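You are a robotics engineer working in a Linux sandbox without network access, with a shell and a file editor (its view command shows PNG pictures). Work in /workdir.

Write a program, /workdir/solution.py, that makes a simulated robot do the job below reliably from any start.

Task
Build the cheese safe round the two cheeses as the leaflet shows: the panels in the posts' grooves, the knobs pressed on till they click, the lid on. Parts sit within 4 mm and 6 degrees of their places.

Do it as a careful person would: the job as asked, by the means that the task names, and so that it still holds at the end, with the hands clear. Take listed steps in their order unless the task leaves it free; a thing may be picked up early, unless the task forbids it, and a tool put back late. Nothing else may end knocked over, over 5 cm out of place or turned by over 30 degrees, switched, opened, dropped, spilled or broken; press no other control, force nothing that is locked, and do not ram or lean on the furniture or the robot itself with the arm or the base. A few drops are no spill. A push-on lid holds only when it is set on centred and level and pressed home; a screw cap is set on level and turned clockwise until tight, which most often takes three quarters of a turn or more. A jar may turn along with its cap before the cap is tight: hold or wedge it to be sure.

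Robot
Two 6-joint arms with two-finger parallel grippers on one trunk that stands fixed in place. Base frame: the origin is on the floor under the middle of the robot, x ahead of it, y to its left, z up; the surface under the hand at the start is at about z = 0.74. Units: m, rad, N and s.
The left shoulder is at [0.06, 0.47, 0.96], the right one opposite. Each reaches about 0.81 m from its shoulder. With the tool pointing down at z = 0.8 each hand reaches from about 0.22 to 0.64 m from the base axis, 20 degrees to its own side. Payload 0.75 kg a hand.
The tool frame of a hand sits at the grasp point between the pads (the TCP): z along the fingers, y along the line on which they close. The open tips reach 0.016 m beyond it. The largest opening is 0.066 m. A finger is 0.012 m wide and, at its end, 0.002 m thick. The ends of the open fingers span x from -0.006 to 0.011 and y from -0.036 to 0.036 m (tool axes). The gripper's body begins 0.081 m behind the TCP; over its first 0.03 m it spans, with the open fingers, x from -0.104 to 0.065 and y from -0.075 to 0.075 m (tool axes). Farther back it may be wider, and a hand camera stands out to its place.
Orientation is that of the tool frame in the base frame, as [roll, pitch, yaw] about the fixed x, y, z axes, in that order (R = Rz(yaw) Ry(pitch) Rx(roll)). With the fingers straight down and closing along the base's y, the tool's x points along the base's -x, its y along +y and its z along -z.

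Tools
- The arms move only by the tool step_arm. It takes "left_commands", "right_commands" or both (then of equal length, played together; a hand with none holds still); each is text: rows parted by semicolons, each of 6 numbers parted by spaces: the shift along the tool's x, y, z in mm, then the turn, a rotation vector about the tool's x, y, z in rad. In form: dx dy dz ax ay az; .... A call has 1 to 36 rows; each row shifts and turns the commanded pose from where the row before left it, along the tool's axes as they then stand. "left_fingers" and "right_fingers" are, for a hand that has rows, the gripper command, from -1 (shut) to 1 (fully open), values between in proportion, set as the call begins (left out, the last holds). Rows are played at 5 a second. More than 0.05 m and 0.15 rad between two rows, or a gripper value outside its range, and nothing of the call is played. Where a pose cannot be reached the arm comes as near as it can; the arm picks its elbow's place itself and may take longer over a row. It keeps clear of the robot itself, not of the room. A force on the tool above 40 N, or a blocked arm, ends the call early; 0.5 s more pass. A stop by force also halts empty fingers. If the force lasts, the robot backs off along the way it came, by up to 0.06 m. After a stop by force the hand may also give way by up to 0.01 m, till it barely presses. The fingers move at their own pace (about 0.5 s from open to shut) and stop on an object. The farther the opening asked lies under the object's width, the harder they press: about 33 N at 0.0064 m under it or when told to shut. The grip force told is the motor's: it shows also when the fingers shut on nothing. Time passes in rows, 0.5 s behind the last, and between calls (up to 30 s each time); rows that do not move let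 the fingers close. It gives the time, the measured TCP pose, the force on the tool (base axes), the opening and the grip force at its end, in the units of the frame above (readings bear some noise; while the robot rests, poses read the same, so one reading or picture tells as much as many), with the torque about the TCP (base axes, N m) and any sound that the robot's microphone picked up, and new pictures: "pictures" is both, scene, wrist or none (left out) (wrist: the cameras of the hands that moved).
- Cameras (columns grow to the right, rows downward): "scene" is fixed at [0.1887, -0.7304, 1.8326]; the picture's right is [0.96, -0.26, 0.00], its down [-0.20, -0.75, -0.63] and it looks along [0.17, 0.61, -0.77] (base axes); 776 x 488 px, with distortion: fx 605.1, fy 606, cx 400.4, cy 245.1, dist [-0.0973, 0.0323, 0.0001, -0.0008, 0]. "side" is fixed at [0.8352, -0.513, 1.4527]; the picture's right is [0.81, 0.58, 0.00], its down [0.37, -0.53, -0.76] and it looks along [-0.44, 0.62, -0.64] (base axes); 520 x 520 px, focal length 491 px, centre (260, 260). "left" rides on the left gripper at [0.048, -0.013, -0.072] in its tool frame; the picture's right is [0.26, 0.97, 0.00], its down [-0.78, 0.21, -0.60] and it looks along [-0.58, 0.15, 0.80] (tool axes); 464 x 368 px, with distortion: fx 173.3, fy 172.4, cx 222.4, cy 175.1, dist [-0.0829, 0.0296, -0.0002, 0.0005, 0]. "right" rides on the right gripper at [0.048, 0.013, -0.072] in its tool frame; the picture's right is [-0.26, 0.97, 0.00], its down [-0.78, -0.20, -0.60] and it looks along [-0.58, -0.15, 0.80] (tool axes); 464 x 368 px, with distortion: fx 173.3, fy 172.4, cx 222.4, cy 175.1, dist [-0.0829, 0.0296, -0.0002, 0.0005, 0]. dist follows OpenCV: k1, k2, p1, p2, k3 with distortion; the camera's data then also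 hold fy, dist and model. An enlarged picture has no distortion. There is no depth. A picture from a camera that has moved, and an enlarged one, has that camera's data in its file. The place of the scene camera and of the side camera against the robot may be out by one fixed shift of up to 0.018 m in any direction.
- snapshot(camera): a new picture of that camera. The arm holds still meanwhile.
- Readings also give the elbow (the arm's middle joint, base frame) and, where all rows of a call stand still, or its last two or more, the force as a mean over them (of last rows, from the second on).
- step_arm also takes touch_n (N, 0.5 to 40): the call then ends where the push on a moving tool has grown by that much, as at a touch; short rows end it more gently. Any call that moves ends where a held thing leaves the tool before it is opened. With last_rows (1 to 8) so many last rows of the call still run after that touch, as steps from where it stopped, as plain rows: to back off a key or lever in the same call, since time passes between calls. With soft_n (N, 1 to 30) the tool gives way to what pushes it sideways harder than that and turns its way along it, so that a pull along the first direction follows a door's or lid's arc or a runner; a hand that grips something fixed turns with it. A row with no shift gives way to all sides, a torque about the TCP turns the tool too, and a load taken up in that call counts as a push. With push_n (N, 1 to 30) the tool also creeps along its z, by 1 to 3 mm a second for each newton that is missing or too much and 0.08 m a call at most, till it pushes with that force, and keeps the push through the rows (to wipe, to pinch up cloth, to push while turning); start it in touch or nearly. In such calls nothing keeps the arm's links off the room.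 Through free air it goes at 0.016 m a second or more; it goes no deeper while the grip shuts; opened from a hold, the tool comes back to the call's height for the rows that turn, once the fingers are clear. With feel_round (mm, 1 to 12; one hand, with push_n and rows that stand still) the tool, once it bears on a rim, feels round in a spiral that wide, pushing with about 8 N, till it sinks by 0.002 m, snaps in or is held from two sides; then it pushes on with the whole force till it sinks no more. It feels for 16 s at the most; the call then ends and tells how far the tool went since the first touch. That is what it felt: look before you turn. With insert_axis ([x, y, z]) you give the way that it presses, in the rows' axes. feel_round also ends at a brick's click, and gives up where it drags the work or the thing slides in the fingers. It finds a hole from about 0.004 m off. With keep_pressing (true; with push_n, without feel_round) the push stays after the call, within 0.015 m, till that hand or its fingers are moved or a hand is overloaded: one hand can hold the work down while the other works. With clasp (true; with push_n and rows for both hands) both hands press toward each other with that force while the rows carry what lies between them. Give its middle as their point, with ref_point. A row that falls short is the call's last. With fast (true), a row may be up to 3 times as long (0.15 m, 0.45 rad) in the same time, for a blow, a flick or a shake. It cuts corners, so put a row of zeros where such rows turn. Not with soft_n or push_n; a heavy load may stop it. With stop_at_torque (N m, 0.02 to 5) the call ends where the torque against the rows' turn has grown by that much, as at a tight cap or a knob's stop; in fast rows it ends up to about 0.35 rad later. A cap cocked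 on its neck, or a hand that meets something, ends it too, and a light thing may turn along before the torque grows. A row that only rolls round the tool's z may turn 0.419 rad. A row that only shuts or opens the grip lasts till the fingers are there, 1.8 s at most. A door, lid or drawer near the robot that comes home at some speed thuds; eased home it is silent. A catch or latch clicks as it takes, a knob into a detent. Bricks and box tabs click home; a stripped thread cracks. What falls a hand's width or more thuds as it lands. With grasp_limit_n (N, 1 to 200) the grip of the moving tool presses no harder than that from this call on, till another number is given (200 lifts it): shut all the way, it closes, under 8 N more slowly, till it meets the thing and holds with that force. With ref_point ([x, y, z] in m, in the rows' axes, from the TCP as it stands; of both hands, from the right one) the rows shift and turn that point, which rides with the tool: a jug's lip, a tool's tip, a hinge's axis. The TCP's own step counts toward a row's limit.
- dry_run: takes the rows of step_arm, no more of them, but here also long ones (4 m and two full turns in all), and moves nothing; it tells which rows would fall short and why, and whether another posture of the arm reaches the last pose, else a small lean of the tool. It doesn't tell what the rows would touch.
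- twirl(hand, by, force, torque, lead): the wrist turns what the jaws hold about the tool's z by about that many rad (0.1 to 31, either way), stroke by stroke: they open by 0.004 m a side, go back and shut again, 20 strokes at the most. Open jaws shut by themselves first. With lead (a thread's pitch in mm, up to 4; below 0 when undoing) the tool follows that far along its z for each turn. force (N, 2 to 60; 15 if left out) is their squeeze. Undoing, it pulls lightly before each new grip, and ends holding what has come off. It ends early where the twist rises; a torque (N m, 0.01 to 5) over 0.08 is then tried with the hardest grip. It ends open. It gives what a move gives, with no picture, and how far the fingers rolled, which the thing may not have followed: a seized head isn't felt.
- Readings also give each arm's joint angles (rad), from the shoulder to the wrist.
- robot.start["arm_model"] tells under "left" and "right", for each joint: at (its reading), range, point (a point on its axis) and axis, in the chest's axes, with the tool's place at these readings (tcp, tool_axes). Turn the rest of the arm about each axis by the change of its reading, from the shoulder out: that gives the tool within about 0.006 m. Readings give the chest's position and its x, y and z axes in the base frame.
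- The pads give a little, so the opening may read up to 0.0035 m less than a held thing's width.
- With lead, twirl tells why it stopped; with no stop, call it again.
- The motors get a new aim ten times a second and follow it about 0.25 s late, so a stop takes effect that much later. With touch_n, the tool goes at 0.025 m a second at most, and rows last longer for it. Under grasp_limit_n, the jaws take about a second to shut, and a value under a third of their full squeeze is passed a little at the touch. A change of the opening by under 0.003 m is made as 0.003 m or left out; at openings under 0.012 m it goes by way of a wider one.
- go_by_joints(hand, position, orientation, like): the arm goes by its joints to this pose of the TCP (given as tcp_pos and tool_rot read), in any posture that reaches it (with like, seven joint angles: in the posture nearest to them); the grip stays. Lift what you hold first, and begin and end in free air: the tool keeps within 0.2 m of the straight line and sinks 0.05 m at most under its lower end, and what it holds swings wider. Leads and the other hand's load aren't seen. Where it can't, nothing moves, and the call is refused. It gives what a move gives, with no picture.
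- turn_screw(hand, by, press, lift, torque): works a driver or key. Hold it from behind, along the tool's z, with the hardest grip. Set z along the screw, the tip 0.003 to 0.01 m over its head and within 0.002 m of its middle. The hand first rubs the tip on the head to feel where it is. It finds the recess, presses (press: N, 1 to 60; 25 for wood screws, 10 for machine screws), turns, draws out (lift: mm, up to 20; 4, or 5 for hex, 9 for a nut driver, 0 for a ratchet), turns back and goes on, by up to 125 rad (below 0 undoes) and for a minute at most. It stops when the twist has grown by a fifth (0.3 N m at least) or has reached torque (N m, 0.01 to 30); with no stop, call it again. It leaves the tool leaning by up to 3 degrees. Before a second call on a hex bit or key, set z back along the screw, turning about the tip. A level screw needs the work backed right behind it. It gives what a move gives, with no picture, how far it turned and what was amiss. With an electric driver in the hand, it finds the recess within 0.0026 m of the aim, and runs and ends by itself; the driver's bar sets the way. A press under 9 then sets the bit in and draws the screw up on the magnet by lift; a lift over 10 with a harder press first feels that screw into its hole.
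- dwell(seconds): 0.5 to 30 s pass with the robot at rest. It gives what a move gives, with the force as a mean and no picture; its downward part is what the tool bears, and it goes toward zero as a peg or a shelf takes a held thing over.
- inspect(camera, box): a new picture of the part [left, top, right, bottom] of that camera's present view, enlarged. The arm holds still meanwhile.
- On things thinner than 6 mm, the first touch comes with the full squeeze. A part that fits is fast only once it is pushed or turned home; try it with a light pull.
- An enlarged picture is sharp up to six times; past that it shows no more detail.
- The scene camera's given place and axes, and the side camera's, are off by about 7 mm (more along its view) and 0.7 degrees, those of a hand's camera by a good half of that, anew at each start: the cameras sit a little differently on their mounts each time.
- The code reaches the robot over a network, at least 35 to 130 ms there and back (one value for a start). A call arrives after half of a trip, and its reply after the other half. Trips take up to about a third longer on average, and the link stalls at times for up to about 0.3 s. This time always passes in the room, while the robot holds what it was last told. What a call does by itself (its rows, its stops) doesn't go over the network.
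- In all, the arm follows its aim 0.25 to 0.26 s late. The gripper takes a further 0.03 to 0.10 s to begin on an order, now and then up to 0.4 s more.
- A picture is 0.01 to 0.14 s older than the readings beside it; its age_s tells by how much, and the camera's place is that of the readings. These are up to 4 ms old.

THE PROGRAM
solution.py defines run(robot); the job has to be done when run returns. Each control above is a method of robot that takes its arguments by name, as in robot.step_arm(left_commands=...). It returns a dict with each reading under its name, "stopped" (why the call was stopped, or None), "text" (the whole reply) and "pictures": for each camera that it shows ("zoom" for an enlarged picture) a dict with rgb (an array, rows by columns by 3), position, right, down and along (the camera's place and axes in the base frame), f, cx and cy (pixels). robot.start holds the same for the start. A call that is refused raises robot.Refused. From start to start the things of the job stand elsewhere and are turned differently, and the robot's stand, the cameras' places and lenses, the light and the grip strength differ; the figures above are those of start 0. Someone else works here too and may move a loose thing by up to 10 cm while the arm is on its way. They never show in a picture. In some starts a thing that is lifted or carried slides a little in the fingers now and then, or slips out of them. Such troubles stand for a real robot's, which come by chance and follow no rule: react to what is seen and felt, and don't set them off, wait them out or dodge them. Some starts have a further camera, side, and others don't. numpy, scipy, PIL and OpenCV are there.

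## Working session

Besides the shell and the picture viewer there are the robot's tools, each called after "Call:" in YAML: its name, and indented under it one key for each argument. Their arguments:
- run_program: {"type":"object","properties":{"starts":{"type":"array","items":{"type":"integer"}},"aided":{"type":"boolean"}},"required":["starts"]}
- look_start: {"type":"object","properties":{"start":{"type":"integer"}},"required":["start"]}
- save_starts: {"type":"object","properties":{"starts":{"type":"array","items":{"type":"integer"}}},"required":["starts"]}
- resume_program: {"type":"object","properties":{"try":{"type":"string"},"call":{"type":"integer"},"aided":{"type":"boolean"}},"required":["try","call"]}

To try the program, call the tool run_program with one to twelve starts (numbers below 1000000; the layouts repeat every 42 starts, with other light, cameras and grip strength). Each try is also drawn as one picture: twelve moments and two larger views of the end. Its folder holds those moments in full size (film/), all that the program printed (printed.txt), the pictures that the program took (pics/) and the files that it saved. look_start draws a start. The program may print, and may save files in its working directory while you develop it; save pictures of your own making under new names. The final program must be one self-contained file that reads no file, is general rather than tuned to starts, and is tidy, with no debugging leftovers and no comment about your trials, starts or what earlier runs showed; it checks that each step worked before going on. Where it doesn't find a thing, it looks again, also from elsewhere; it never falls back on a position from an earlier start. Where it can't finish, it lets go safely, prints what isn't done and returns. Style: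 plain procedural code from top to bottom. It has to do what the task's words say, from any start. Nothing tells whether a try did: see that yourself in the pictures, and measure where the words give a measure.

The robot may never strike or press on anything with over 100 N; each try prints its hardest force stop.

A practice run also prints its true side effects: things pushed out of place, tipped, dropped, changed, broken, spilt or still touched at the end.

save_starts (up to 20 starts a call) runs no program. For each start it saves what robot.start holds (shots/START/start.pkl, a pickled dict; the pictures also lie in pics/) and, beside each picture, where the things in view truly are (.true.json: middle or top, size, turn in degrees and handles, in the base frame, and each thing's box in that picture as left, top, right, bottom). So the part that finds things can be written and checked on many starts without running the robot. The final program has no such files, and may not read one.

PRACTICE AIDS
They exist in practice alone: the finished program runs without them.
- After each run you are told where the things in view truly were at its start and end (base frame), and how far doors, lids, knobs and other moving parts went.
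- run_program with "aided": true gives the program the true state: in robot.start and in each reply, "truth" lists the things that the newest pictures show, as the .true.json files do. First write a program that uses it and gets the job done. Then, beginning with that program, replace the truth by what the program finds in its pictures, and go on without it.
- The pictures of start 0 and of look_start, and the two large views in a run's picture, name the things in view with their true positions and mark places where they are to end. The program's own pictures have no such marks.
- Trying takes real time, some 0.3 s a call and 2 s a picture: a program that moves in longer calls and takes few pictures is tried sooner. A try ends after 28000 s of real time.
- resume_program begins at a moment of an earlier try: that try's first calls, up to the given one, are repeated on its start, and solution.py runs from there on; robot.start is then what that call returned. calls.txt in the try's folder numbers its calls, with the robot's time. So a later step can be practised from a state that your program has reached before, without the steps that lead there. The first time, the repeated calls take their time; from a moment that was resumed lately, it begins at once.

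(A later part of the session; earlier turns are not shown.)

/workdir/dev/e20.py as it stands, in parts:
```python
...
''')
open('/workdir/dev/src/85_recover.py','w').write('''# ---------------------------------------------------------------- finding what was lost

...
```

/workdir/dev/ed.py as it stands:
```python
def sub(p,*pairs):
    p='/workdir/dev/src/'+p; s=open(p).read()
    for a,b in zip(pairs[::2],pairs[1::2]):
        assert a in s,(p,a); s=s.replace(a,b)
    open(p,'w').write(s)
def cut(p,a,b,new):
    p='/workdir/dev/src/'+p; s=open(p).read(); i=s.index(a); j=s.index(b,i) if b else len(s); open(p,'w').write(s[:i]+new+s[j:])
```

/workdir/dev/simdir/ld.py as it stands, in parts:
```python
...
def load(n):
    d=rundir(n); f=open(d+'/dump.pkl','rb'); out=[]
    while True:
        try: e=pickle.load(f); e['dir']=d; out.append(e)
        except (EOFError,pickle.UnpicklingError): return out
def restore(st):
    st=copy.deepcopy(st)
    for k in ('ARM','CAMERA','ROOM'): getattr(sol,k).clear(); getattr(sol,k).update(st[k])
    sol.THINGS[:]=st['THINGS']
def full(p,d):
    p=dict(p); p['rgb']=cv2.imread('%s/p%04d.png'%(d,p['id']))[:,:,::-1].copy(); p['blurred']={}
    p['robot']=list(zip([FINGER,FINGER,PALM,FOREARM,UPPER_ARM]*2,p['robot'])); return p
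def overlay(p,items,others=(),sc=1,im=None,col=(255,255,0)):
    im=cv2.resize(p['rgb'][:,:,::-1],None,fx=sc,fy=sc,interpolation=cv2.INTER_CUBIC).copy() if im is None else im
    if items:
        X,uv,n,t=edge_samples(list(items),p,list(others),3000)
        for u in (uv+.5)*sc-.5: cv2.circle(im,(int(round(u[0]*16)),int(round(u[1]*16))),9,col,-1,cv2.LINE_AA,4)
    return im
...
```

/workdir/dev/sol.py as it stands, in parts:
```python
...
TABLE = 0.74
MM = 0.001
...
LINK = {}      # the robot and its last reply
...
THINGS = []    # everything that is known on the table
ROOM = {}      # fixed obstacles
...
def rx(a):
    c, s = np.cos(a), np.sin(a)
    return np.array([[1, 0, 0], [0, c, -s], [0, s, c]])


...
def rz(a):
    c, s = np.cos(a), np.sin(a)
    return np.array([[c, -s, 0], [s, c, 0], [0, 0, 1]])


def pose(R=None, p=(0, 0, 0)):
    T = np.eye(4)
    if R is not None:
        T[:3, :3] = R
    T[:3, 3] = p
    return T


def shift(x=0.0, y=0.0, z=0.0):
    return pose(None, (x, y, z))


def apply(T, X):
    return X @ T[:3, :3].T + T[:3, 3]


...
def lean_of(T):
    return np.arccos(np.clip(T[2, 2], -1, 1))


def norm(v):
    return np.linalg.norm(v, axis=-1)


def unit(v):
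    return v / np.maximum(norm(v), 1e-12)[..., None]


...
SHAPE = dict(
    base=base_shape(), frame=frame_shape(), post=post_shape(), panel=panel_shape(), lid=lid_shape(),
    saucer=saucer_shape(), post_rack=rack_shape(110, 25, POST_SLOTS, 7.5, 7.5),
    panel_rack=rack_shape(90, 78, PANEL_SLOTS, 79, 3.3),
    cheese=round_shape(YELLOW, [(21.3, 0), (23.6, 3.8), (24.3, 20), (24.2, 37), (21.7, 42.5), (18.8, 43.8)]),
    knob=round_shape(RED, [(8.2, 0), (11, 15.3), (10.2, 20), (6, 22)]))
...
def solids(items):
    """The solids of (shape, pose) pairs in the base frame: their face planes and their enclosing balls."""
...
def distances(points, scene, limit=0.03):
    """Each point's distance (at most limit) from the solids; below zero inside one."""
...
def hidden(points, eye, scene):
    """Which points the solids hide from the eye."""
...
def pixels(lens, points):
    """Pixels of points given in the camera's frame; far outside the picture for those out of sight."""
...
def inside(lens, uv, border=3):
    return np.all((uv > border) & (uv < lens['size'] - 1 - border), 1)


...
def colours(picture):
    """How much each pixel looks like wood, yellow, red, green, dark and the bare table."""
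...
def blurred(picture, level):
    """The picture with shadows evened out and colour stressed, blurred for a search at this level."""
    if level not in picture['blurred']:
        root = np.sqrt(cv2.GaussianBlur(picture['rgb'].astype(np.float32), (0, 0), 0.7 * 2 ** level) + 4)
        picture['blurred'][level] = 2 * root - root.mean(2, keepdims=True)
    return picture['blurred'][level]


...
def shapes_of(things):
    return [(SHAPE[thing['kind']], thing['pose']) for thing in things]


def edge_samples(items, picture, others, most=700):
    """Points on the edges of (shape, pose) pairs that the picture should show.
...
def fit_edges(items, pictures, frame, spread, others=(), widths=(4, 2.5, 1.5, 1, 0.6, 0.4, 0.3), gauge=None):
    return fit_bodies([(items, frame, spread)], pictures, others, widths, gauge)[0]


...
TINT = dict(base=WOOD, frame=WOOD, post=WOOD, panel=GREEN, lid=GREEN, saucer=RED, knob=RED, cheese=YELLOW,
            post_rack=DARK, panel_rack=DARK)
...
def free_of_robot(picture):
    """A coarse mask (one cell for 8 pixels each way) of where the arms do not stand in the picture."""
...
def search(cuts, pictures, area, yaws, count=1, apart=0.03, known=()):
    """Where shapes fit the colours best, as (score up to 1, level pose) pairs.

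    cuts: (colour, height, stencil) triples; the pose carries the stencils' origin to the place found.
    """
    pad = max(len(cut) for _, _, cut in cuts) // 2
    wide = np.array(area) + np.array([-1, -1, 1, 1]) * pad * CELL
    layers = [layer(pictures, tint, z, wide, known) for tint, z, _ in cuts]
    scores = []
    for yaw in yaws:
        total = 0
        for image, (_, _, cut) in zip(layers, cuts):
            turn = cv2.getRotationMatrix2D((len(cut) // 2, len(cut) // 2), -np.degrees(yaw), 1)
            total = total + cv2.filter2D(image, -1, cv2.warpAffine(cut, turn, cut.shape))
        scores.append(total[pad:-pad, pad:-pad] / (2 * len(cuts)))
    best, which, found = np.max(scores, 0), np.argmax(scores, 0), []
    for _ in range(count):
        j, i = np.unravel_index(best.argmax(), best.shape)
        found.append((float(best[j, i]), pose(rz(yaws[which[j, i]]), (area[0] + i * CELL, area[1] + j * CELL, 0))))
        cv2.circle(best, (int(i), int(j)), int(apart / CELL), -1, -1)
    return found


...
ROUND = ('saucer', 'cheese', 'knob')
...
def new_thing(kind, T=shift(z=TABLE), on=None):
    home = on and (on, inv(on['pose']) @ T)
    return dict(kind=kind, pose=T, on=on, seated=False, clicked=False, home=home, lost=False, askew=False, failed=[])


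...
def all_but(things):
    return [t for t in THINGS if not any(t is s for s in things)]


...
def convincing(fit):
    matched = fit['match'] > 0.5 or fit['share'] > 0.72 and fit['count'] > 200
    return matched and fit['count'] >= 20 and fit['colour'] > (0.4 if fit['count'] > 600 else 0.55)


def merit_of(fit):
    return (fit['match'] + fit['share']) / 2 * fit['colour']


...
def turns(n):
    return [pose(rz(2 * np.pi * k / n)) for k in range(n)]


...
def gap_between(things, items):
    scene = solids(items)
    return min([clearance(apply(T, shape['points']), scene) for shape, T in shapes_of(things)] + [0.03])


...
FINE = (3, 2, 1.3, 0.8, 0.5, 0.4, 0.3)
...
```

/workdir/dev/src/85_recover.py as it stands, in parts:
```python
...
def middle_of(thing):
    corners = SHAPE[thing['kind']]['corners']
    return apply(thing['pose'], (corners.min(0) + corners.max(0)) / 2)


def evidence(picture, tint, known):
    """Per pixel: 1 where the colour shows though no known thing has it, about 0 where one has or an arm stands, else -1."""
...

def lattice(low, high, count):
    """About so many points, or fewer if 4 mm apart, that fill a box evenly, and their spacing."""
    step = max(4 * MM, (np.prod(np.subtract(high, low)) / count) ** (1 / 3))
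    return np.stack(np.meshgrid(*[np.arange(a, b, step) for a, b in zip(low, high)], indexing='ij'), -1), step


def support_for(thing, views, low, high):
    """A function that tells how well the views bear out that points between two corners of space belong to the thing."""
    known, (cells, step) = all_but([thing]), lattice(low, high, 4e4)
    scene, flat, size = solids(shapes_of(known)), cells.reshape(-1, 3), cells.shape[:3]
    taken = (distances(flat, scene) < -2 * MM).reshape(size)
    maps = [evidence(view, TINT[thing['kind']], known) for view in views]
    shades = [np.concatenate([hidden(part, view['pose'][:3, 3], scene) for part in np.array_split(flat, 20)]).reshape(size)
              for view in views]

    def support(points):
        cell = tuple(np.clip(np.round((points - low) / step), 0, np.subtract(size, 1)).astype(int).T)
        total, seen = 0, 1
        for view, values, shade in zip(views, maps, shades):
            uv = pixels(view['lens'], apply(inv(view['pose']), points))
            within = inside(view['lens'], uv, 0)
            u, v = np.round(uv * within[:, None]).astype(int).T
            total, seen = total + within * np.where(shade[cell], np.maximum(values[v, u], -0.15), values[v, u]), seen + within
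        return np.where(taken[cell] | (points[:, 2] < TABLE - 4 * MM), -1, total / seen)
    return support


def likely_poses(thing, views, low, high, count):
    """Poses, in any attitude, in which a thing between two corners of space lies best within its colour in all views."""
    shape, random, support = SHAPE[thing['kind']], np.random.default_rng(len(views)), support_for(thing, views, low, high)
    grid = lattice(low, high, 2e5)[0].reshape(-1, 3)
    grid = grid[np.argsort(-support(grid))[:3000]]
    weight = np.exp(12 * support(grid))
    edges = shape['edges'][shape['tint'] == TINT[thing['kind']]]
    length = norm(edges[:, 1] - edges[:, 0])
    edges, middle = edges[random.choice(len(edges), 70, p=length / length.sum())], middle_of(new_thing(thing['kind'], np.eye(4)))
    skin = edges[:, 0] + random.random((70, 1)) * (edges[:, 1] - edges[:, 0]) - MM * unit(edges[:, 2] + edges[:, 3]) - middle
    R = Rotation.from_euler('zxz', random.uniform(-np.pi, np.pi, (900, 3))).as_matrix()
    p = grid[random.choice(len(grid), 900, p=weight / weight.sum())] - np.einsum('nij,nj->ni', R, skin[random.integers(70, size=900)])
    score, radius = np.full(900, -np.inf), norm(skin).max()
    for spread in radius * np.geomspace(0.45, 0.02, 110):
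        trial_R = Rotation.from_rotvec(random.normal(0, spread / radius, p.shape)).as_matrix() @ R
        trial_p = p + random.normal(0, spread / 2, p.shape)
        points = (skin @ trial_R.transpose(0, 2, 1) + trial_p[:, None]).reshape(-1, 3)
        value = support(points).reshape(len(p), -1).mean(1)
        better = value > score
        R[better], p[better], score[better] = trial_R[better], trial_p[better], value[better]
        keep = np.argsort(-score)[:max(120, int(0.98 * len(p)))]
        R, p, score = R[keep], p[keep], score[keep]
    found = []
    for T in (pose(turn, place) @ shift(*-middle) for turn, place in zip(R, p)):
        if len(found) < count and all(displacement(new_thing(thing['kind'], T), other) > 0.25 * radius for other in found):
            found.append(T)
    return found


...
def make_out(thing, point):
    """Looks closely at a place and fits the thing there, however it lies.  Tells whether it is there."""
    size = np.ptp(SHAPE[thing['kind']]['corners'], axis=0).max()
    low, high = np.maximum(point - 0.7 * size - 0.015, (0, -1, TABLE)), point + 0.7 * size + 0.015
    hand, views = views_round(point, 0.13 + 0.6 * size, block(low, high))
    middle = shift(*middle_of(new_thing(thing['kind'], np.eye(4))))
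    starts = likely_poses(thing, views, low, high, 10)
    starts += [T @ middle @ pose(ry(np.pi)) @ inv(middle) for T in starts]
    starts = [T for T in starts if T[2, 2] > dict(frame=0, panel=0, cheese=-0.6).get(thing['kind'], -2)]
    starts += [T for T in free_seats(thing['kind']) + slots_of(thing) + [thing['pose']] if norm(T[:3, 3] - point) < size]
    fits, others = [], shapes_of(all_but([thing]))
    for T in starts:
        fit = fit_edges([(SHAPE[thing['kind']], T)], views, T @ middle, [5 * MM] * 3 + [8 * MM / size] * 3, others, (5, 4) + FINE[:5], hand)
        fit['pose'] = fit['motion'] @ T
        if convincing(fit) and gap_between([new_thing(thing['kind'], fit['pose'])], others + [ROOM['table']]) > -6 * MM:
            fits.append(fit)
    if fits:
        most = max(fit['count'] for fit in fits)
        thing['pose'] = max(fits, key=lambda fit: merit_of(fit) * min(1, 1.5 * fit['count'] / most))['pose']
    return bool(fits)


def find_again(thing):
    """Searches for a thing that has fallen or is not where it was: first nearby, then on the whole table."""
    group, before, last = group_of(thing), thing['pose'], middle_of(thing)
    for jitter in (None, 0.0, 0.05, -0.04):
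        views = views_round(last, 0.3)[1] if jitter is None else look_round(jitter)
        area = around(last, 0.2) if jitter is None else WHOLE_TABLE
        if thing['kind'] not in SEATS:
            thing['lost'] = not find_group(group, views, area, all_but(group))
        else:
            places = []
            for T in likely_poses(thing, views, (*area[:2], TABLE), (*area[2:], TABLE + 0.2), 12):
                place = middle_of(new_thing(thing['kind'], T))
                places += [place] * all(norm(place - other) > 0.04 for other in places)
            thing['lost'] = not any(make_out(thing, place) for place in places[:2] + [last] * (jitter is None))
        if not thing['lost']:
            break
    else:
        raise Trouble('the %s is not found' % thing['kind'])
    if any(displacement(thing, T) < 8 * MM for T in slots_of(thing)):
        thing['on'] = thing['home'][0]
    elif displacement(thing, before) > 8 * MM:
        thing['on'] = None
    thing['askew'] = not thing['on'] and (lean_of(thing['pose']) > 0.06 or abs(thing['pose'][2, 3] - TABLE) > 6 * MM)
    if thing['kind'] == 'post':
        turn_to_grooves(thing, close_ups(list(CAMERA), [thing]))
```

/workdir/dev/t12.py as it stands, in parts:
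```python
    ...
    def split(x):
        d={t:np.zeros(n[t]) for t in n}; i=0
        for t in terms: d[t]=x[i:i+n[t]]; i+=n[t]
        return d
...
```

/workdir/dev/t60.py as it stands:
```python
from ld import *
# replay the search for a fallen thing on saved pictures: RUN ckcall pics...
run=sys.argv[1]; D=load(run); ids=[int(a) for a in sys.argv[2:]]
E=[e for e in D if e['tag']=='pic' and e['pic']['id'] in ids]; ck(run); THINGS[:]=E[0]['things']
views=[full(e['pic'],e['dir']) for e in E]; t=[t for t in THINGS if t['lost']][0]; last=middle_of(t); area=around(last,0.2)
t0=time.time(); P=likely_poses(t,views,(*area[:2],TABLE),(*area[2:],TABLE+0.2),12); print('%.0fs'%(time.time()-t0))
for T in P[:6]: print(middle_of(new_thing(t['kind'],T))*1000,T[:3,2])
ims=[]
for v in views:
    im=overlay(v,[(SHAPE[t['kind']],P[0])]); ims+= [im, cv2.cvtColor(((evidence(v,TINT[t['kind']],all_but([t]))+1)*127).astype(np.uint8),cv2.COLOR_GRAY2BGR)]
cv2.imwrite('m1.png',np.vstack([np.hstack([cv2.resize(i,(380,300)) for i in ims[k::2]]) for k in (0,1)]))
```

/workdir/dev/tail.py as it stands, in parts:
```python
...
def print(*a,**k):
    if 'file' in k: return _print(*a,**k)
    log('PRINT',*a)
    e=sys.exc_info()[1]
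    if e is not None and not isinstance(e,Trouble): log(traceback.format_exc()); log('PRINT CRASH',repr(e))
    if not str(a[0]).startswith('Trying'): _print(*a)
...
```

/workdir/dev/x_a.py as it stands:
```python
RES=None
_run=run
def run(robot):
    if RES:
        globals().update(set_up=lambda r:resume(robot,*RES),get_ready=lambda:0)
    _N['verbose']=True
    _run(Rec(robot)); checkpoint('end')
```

```bash
cd /workdir/dev && python - <<'E'
from ed import *
sub('85_recover.py','def lattice(','''def fresh_edges(picture, tint, known):
    """Per direction (8 of them) and pixel: how near an edge of the colour runs that no known thing accounts for."""
    across, down = (cv2.Sobel(blurred(picture, 0), -1, *order) for order in ((1, 0), (0, 1)))
    doubled = ((across + 1j * down) ** 2).sum(2)
    reach = 2 * MM * picture['lens']['f'][0] / (picture['pose'][2, 3] - TABLE) + 0.5
    disc = cv2.getStructuringElement(cv2.MORPH_ELLIPSE, (2 * int(reach + 0.5) + 1,) * 2)
    strength = np.interp(np.abs(doubled) ** 0.5, (1.5, 3.5), (0, 1)) * cv2.dilate(colours(picture)[..., tint], np.ones((5, 5), np.uint8))
    strength *= np.kron(free_of_robot(picture), np.ones((8, 8)))[:doubled.shape[0], :doubled.shape[1]]
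    _, uv, normal, _ = edge_samples(shapes_of(known), picture, [], 20000)
    layers = []
    for turn in np.exp(-2j * np.pi * np.arange(8) / 8):
        u, v = uv[((normal @ (1, 1j)) ** 2 * turn).real > 0.6].round().astype(int).T
        old = np.zeros(doubled.shape, np.uint8)
        old[v, u] = 1
        layer = strength * np.interp(np.abs(np.angle(doubled * turn)), (0.4, 0.7), (1, 0)) * (cv2.dilate(old, disc) == 0)
        layers.append(cv2.GaussianBlur(cv2.dilate(layer.astype(np.float32), disc), (0, 0), reach))
    return np.array(layers)


def lattice(''')
cut('85_recover.py','def support_for(','    found = []','''def support_for(thing, views, low, high):
    """A function that tells how well the views bear out that points between two corners of space belong to the thing.

    It may also be told which way the thing's edges run there.
    """
    known, (cells, step) = all_but([thing]), lattice(low, high, 4e4)
    scene, flat, size, tint = solids(shapes_of(known)), cells.reshape(-1, 3), cells.shape[:3], TINT[thing['kind']]
    taken = (distances(flat, scene) < -2 * MM).reshape(size)
    maps = [(view, evidence(view, tint, known), fresh_edges(view, tint, known) * (thing['kind'] not in ROUND),
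             np.concatenate([hidden(part, view['pose'][:3, 3], scene) for part in np.array_split(flat, 20)]).reshape(size))
            for view in views]

    def support(points, ways=None):
        cell = tuple(np.clip(np.round((points - low) / step), 0, np.subtract(size, 1)).astype(int).T)
        total, seen = 0, 1
        for view, colour, edges, shade in maps:
            uv = pixels(view['lens'], apply(inv(view['pose']), points))
            within = inside(view['lens'], uv, 0)
            u, v = np.round(uv * within[:, None]).astype(int).T
            if ways is None:
                edge = edges[:, v, u].max(0)
            else:
                along = pixels(view['lens'], apply(inv(view['pose']), points + MM * ways)) - uv
                edge = edges[np.round(np.arctan2(along[:, 0], -along[:, 1]) * 8 / np.pi).astype(int) % 8, v, u]
            total += within * np.where(shade[cell], np.clip(colour[v, u], -0.15, 0.15), colour[v, u] + 1.5 * edge)
            seen += within
        return np.where(taken[cell] | (points[:, 2] < TABLE - 4 * MM), -1, total / np.maximum(seen, 3))
    return support


def likely_poses(thing, views, low, high, count):
    """Poses, in any attitude, in which a thing between two corners of space fits its colour and edges best in all views."""
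    shape, random, support = SHAPE[thing['kind']], np.random.default_rng(len(views)), support_for(thing, views, low, high)
    grid = lattice(low, high, 2e5)[0].reshape(-1, 3)
    grid = grid[np.argsort(-support(grid))[:3000]]
    weight = np.exp(6 * support(grid))
    edges = shape['edges'][shape['tint'] == TINT[thing['kind']]]
    length = norm(edges[:, 1] - edges[:, 0])
    edges, middle = edges[random.choice(len(edges), 70, p=length / length.sum())], middle_of(new_thing(thing['kind'], np.eye(4)))
    skin = edges[:, 0] + random.random((70, 1)) * (edges[:, 1] - edges[:, 0]) - MM * unit(edges[:, 2] + edges[:, 3]) - middle
    R, ways = Rotation.random(1500, random).as_matrix(), unit(edges[:, 1] - edges[:, 0])
    p = grid[random.choice(len(grid), len(R), p=weight / weight.sum())] - np.einsum('nij,nj->ni', R, random.choice(skin, len(R)))
    score, radius = np.full(len(R), -np.inf), norm(skin).max()
    for spread in radius * np.geomspace(0.45, 0.015, 140):
        trial_R = Rotation.from_rotvec(random.normal(0, spread / radius, p.shape)).as_matrix() @ R
        trial_p = p + random.normal(0, spread / 2, p.shape)
        turned = [(part @ trial_R.transpose(0, 2, 1) + offset).reshape(-1, 3) for part, offset in ((skin, trial_p[:, None]), (ways, 0))]
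        value = support(*turned).reshape(len(p), -1).mean(1)
        better = value > score
        R[better], p[better], score[better] = trial_R[better], trial_p[better], value[better]
        keep = np.argsort(-score)[:max(120, int(0.98 * len(p)))]
        R, p, score = R[keep], p[keep], score[keep]
''')
E
sed -i 's/cv2.cvtColor(((evidence(v,TINT\[t\[.kind.\]\],all_but(\[t\]))+1)\*127)/cv2.cvtColor(((evidence(v,TINT[t["kind"]],all_but([t]))+1)*60+135*fresh_edges(v,TINT[t["kind"]],all_but([t])).max(0))/' t60.py; python build.py x_a.py;python t60.py 026_start59 698 699 700 703 706; python t60.py 026_start59 687 688 689 692 695; 
```

```text
2620 lines
imports ok
4s
[466.41 227.47 929.07] [ 0.37 -0.56  0.74]
[495.45 242.92 939.88] [-0.   -0.8   0.61]
[463.34 242.93 912.35] [ 0.39 -0.55  0.74]
[504.33 258.25 942.49] [-0.21 -0.88  0.42]
[475.39 249.09 919.34] [ 0.15 -0.73  0.67]
[489.16 216.19 954.25] [-0.33  0.6  -0.73]
4s
[468.43 420.55 783.72] [-0.7  -0.71 -0.08]
[453.6  412.95 795.73] [-0.74 -0.64 -0.21]
[472.72 414.05 795.6 ] [-0.72 -0.66 -0.21]
[472.67 408.43 801.47] [-0.75 -0.58 -0.32]
[452.59 422.5  802.35] [-0.71 -0.7  -0.07]
[456.64 398.65 808.52] [-0.73 -0.52 -0.45]
```

View /workdir/dev/m1.png

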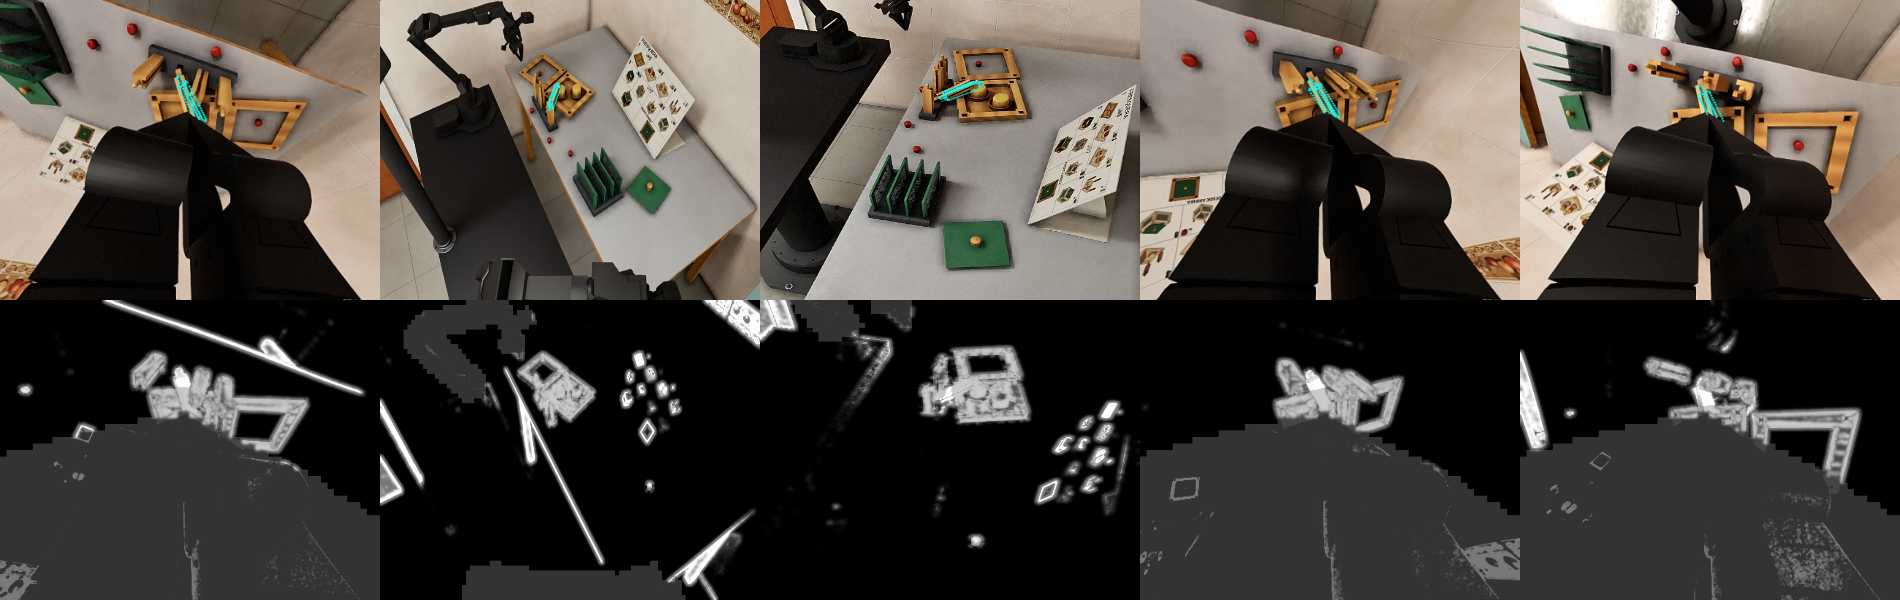

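```bash
cd /workdir/dev && python - <<'E'
from ed import *
sub('85_recover.py',"(cv2.dilate(old, disc) == 0)","(cv2.dilate(old, disc, iterations=2) == 0)",
"        total, seen = 0, 1\n","        total = 0\n","            seen += within\n","","total / np.maximum(seen, 3))","total / len(views))")
E
python build.py x_a.py; cat > t61.py <<'E'
from ld import *
# replay make_out: RUN[:call,call] ...
ims=[]
for a in [a for a in sys.argv[1:] if a[0]!='-']:
  for d in sorted(glob.glob('/workdir/runs/'+a.split(':')[0])):
    run=d.split('/')[-1]; D=load(run); want=[int(c) for c in a.split(':')[1].split(',')] if ':' in a else None; n=0
    for i,e in enumerate(D):
        if e['tag']!='make_out': continue
        P=[]
        for x in D[i+1:]:
            if x['tag'] in('fit','make_out'): break
            if x['tag']=='pic': P.append(x)
        if not P or want and P[-1]['call'] not in want or (not want and n>=4): continue
        n+=1; restore(e['state']); LINK.update(e['state']['LINK']); t=THINGS[e['index']]; views=[full(x['pic'],d) for x in P]
        sol.views_round=lambda *a:(views[0]['name'],views); t0=time.time(); ok=sol.make_out(t,e['point'])
        c=[x for x in P[0]['truth'] or [] if ('small hard' if t['kind']=='cheese' else t['kind']) in x['name']]
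        tr=min(c,key=lambda x:norm(x['centre']-middle_of(t))) if c else None
        print(run,P[-1]['call'],t['kind'],ok,(middle_of(t)*1000).round(),'lean %.0f'%np.degrees(lean_of(t['pose'])),'true',tr and ((np.array(tr['centre'])*1000).round(),tr.get('tilt')),'%.0fs'%(time.time()-t0),flush=True)
        ims.append(np.hstack([cv2.resize(overlay(v,shapes_of([t]) if ok else [],shapes_of(all_but([t]))),(380,300)) for v in (views+views)[:5]]))
if '-p' in sys.argv: cv2.imwrite('m1.png',np.vstack(ims[:4]))
E
python t60.py 026_start59 698 699 700 703 706 | head -3; python t60.py 026_start59 687 688 689 692 695 | head -3; python t61.py 026_start59 '025_*' '022_*' '02[01]_*' '019_*'
```

```text
2619 lines
imports ok
4s
[493.84 415.74 812.02] [-0.7  -0.48 -0.53]
[482.45 399.71 790.3 ] [-0.91 -0.33 -0.25]
4s
[465.77 414.81 791.  ] [-0.71 -0.7  -0.11]
[451.32 412.4  802.23] [-0.69 -0.62 -0.37]
026_start59 706 post True [457. 405. 794.] lean 70 true (array([455., 398., 795.]), 70) 7s
026_start59 717 post True [470. 413. 799.] lean 108 true (array([455., 398., 795.]), 70) 7s
026_start59 728 post True [457. 405. 795.] lean 70 true (array([455., 398., 795.]), 70) 6s
026_start59 757 post True [482. 419. 802.] lean 72 true (array([455., 398., 795.]), 70) 7s
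025_start25 173 saucer True [498. 479. 751.] lean 0 true (array([503., 473., 750.]), 0) 5s
025_start27 1499 lid True [367.  19. 755.] lean 1 true (array([375.,  24., 758.]), 0) 6s
025_start58 513 cheese True [340. 135. 763.] lean 2 true (array([332., 135., 762.]), 0) 4s
025_start58 563 cheese True [337. 128. 763.] lean 2 true (array([329., 127., 762.]), 0) 4s
025_start58 1148 frame True [483. 349. 889.] lean 0 true (array([475., 348., 890.]), 0) 6s
022_start13 448 cheese True [418. 125. 763.] lean 1 true (array([422., 129., 762.]), 0) 4s
022_start7 1437 lid True [604. -11. 756.] lean 2 true (array([580., -28., 758.]), 0) 4s
022_start7 1471 lid True [605. -11. 756.] lean 2 true (array([580., -28., 758.]), 0) 4s
022_start7 1507 lid True [604. -11. 756.] lean 2 true (array([580., -28., 758.]), 0) 4s
022_start7 1539 lid True [604. -11. 756.] lean 1 true (array([580., -28., 758.]), 0) 4s
020_start11 166 saucer True [616. 296. 764.] lean 1 true (array([619., 316., 762.]), 0) 4s
020_start11 264 saucer True [474. 415. 752.] lean 1 true (array([473., 431., 750.]), 0) 5s
020_start11 364 frame True [487. 442. 747.] lean 0 true (array([485., 459., 746.]), 0) 5s
020_start15 173 saucer True [633. 487. 751.] lean 1 true (array([633., 496., 750.]), 0) 5s
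020_start15 279 saucer True [505. 239. 757.] lean 12 true (array([508., 246., 756.]), 12) 5s
020_start15 380 frame True [504. 381. 746.] lean 0 true (array([505., 388., 746.]), 0) 5s
```

```bash
cd /workdir/dev && python - <<'E'
from ed import *
cut('85_recover.py','    fits, others = [], shapes_of(all_but([thing]))','def find_again','''    fits, others = [], shapes_of(all_but([thing]))

    def best_of(starts, slack, widths):
        for T in starts:
            fit = fit_edges([(SHAPE[thing['kind']], T)], views, T @ middle, [slack] * 3 + [1.6 * slack / size] * 3, others, widths, hand)
            fit['pose'] = fit['motion'] @ T
            if convincing(fit) and gap_between([new_thing(thing['kind'], fit['pose'])], others + [ROOM['table']]) > -6 * MM:
                fits.append(fit)
        most = max([fit['count'] for fit in fits], default=0)
        return max(fits, key=lambda fit: merit_of(fit) * min(1, 1.5 * fit['count'] / most))['pose'] if fits else None

    T = best_of(starts, 5 * MM, (5, 4) + FINE[:5])
    if T is not None and thing['kind'] == 'post':
        T = best_of([T @ turn for turn in turns(4)[1:]], 3 * MM, FINE[:5])
        T = best_of([T @ flip @ shift(z=z) for flip in (np.eye(4), middle @ pose(rz(np.pi / 2) @ rx(np.pi)) @ inv(middle))
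                     for z in np.arange(-42, 43, 7) * MM], 3 * MM, FINE[:5])
    if T is not None:
        thing['pose'] = T
    return T is not None


''')
E
python build.py x_a.py; sed -i 's/n>=4/n>=9/' t61.py; python t61.py 026_start59 -p
```

```text
2628 lines
imports ok
026_start59 706 post True [457. 405. 794.] lean 70 true (array([455., 398., 795.]), 70) 10s
026_start59 717 post True [457. 405. 794.] lean 70 true (array([455., 398., 795.]), 70) 10s
026_start59 728 post True [457. 405. 795.] lean 70 true (array([455., 398., 795.]), 70) 10s
026_start59 757 post True [457. 399. 792.] lean 110 true (array([455., 398., 795.]), 70) 11s
026_start59 768 post True [475. 411. 802.] lean 111 true (array([455., 398., 795.]), 70) 11s
026_start59 797 post True [456. 405. 795.] lean 70 true (array([455., 398., 795.]), 70) 11s
026_start59 808 post True [457. 405. 794.] lean 70 true (array([455., 398., 795.]), 70) 11s
026_start59 837 post True [458. 405. 794.] lean 70 true (array([455., 398., 795.]), 70) 10s
026_start59 848 post True [456. 405. 794.] lean 70 true (array([455., 398., 795.]), 70) 11s
```

```bash
cd /workdir; wc -l dev/src/*; cat dev/x_a.py; cat dev/tail.py
```

```text
    30 dev/src/00_head.py
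    65 dev/src/10_geometry.py
   200 dev/src/20_shapes.py
   119 dev/src/30_arm.py
   215 dev/src/40_vision.py
    93 dev/src/45_search.py
   186 dev/src/50_motion.py
   175 dev/src/60_calibrate.py
   202 dev/src/65_things.py
   350 dev/src/70_plan.py
   106 dev/src/75_measure.py
   294 dev/src/80_skills.py
   179 dev/src/85_recover.py
   223 dev/src/90_job.py
    49 dev/src/95_run.py
  2486 total
RES=None
_run=run
def run(robot):
    if RES:
        globals().update(set_up=lambda r:resume(robot,*RES),get_ready=lambda:0)
    _N['verbose']=True
    _run(Rec(robot)); checkpoint('end')
# ======== development tail (not part of the final program)
import pickle, time, sys, copy, os, traceback
np.set_printoptions(linewidth=200,suppress=True,precision=1)
_LOG=open('log.txt','a'); _DUMP=open('dump.pkl','ab'); _N=dict(call=0,pic=0,t0=time.time(),truth={},depth=0)
def log(*a): print('%4d %4.0f'%(_N['call'],LINK.get('reply',{}).get('t',0)),*a,file=_LOG,flush=True)
def dump(tag,**kw): pickle.dump(dict(tag=tag,call=_N['call'],**kw),_DUMP); _DUMP.flush()
def slim(p):
    if p is None: return None
    return dict(name=p['name'],id=p.get('id'),lens=p['lens'],pose=p['pose'],q=p['q'],robot=[T for s,T in p['robot']])
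class Rec:
    def __init__(s,r): s._r=r; s.start=r.start; s.Refused=r.Refused
    def __getattr__(s,n):
        f=getattr(s._r,n)
        def g(**kw):
            try: r=f(**kw)
            except s.Refused as e: log('   ! refused',n,str(e)[:300]); raise
            _N['call']+=1
            if n=='step_arm':
                for h in HANDS:
                    if h+'_commands' in kw: _N['last']=(h,r)
            if r.get('truth'): _N['truth']=r['truth']
            extra=[l for l in r['text'].split('\n') if l and not l.startswith(('t:','left_','right_','chest','left joints','right joints','stops so far'))] if n not in('snapshot','inspect') else []
            if r.get('stopped') or extra: log('   !',n,r.get('stopped'),'|',' / '.join(extra)[:400])
            return r
        return g
def wrap(name,after=None,before=None):
    f=globals()[name]
    def g(*a,**k):
        if before: before(*a,**k)
        r=f(*a,**k)
        if after: after(r,*a,**k)
        return r
    globals()[name]=g
def _pic(p,*a,**k):
    if p is None: return
    _N['pic']+=1; p['id']=_N['call']; cv2.imwrite('p%04d.png'%p['id'],p['rgb'][:,:,::-1],[cv2.IMWRITE_PNG_COMPRESSION,1]); dump('pic',pic=slim(p),truth=_N['truth'],things=copy.deepcopy(THINGS),width={h:ARM[h]['width'] for h in HANDS})
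wrap('take_picture',_pic)
_KIND={id(v):k for k,v in SHAPE.items()}
def _fit(R,bodies,pictures,others,widths,gauge=None):
    for (items,frame,spread),r in zip(bodies,R):
        dump('fit',items=[(_KIND[id(s)],T) for s,T in items],pics=[slim(p) for p in pictures],frame=frame,spread=spread,others=[(_KIND[id(s)],T) for s,T in others],widths=widths,gauge=gauge,res=r)
        if _N.get('verbose'): log('      fit',_KIND[id(items[0][0])],len(items),[p['id'] for p in pictures],'m%.2f s%.2f c%.2f n%d'%(r['match'],r['share'],r['colour'],r['count']),untwist(inv(frame)@r['motion']@frame)*1000)
wrap('fit_bodies',_fit)
def state(): return copy.deepcopy(dict(ARM=ARM,CAMERA=CAMERA,THINGS=THINGS,ROOM=ROOM,LINK={k:v for k,v in LINK.items() if k not in('robot','reply')}))
def checkpoint(tag=''): pickle.dump(state(),open('ck%d.pkl'%_N['call'],'wb')); log('=====',tag,'cpu %.0f wall %.0f'%(time.process_time(),time.time()-_N['t0']))
def resume(robot,folder,call):
    st=pickle.load(open('/workdir/runs/%s/ck%d.pkl'%(folder,call),'rb')); _N['call']=call
    for k in('ARM','CAMERA','ROOM','LINK'): globals()[k].update(st[k])
    THINGS[:]=st['THINGS']; LINK['robot']=Rec(robot); LINK['reply']=robot.start
def _err(h,T): return untwist(inv(T)@tool_at(h))*1000
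def _gr(g): return 'tilt %.0f'%np.degrees(np.arccos(-g[2,2]))
wrap('solve_calibration',lambda r,h,s,*a:log('cal',h,len(s),'misfit %.1f'%r[1]) if len(s)>10 else 0)
wrap('base_sighting',lambda r,n,*a:r is None and log('no sight',n))
wrap('find_group',lambda r,things,*a:log('   find',things[0]['kind'],'%.2f'%r,things[0]['pose'][:3,3]*1000,'%.1f'%np.degrees(yaw_of(things[0]['pose']))))
wrap('settle',lambda r,h,T,*a,**k:log('    settle',_err(h,T)))
wrap('lower',lambda r,h,T,*a,**k:log('    lower %.1f'%(r*1000),_err(h,T),'F',np.array(LINK['reply'][h+'_contact_force'])))
wrap('approach',None,lambda h,t,g:log('  approach',h,t['kind'],t['pose'][:3,3]*1000,_gr(g)))
wrap('close_on',lambda r,h,t:log('  closed %.1f'%(ARM[h]['width']*1000),LINK['reply'][h+'_gripper_force']))
wrap('measure_grip',lambda r,h,p:log('    grip moved %.1f w %.1f'%(r*1000,ARM[h]['width']*1000)))
wrap('set_into',None,lambda h,*s:(log('  set_into',h),checkpoint('set')))
wrap('set_down',None,lambda h,T:log('  set_down',h,T[:3,3]*1000))
wrap('check_seat',lambda r,h,t,s:log('  seated',t['kind'],untwist(inv(THINGS[0]['pose']@s)@t['pose'])*1000))
wrap('turn_to_grooves',lambda r,p,*a:log('  grooves %.1f'%r,'%.0f'%np.degrees(yaw_of(p['pose'])),p['pose'][:2,3]*1000))
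wrap('slide',lambda r,h,t,g,s:log('  slid',untwist(inv(s)@root_thing(t)['pose'])*1000))
def _sent(r,h,aims,*a,**k):
    rp=LINK['reply']; dump('step',hand=h,q=ARM[h]['q'],aim=ARM[h]['aim'],F=rp[h+'_contact_force'],M=rp[h+'_wrist_torque'],w=ARM[h]['width'],t=rp['t'])
    if _N.get('press'): log('      step',tool_at(h)[:3,3]*1000,'F',np.array(rp[h+'_contact_force']),'w %.1f'%(ARM[h]['width']*1000))
wrap('send',_sent)
wrap('press_home',lambda r,h,*a:(_N.update(press=0),log('  pressed',LINK['heard'])),lambda *a:_N.update(press=1))
wrap('take_stock',lambda r,*a:r and log('  STOCK moved',[(t['kind'],t['pose'][:3,3]*1000) for t in r]))
wrap('recover',None,lambda *a:checkpoint('recover'))
wrap('find_again',lambda r,t:log('  FOUND',t['kind'],middle_of(t)*1000,'lean %.0f'%np.degrees(lean_of(t['pose'])),'askew',t['askew'],'on',t['on'] and t['on']['kind'],'TRUE',_true(t)),lambda t:log('  find_again',t['kind']))
def _true(t):
    c=[e for e in _N['truth'] or [] if ('small hard' if t['kind']=='cheese' else t['kind']) in e['name']]
    if not c: return None
    e=min(c,key=lambda e:norm(e['centre']-middle_of(t))); return (np.array(e['centre'])*1000).tolist(),e.get('tilt')
wrap('make_out',lambda r,t,p:log('  make_out',r,p*1000,_true(t)),lambda t,p:dump('make_out',state=state(),index=[k for k,x in enumerate(THINGS) if x is t][0],point=p))
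def test_drops(wanted):
    rnd=np.random.default_rng(int(os.getcwd().split('start')[-1])+int(os.getcwd().split('/')[-1][:3])*1000); plain=follow
    def dropping(hand,path,learn=True,**o):
        t=ARM[hand]['held']
        if t and sys._getframe(1).f_code.co_name=='travel' and wanted.get(t['kind'],0)>0 and not t.get('tested') and len(path)>6:
            wanted[t['kind']]-=1; t['tested']=True; k=int(rnd.integers(3,len(path)-1)); w=ARM[hand]['width']
            plain(hand,path[:k],False); log('  TESTDROP',t['kind'],t['pose'][:3,3]*1000)
            plain(hand,path[k:k+2],False,fingers=size_of(t,'opening')); rest(hand,2); rest(hand,3,fingers=0.0); ARM[hand]['stopped']='test drop'
            return False
        return plain(hand,path,learn,**o)
    globals()['follow']=dropping
wrap('put_away',None,lambda h:log('  put_away',h))
_print=print
def print(*a,**k):
    if 'file' in k: return _print(*a,**k)
    log('PRINT',*a)
    e=sys.exc_info()[1]
    if e is not None and not isinstance(e,Trouble): log(traceback.format_exc()); log('PRINT CRASH',repr(e))
    if not str(a[0]).startswith('Trying'): _print(*a)
wrap('hand_over',None,lambda h,t,g,m:log('  hand_over',m[:3,3]*1000,_gr(g)))
wrap('fetch',None,lambda k:checkpoint(k))
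def guarded(f):
    def run(robot):
        try: f(robot)
        except Exception as e: log(traceback.format_exc()); print('EXC',repr(e)[:200])
        checkpoint('end')
    return run
```

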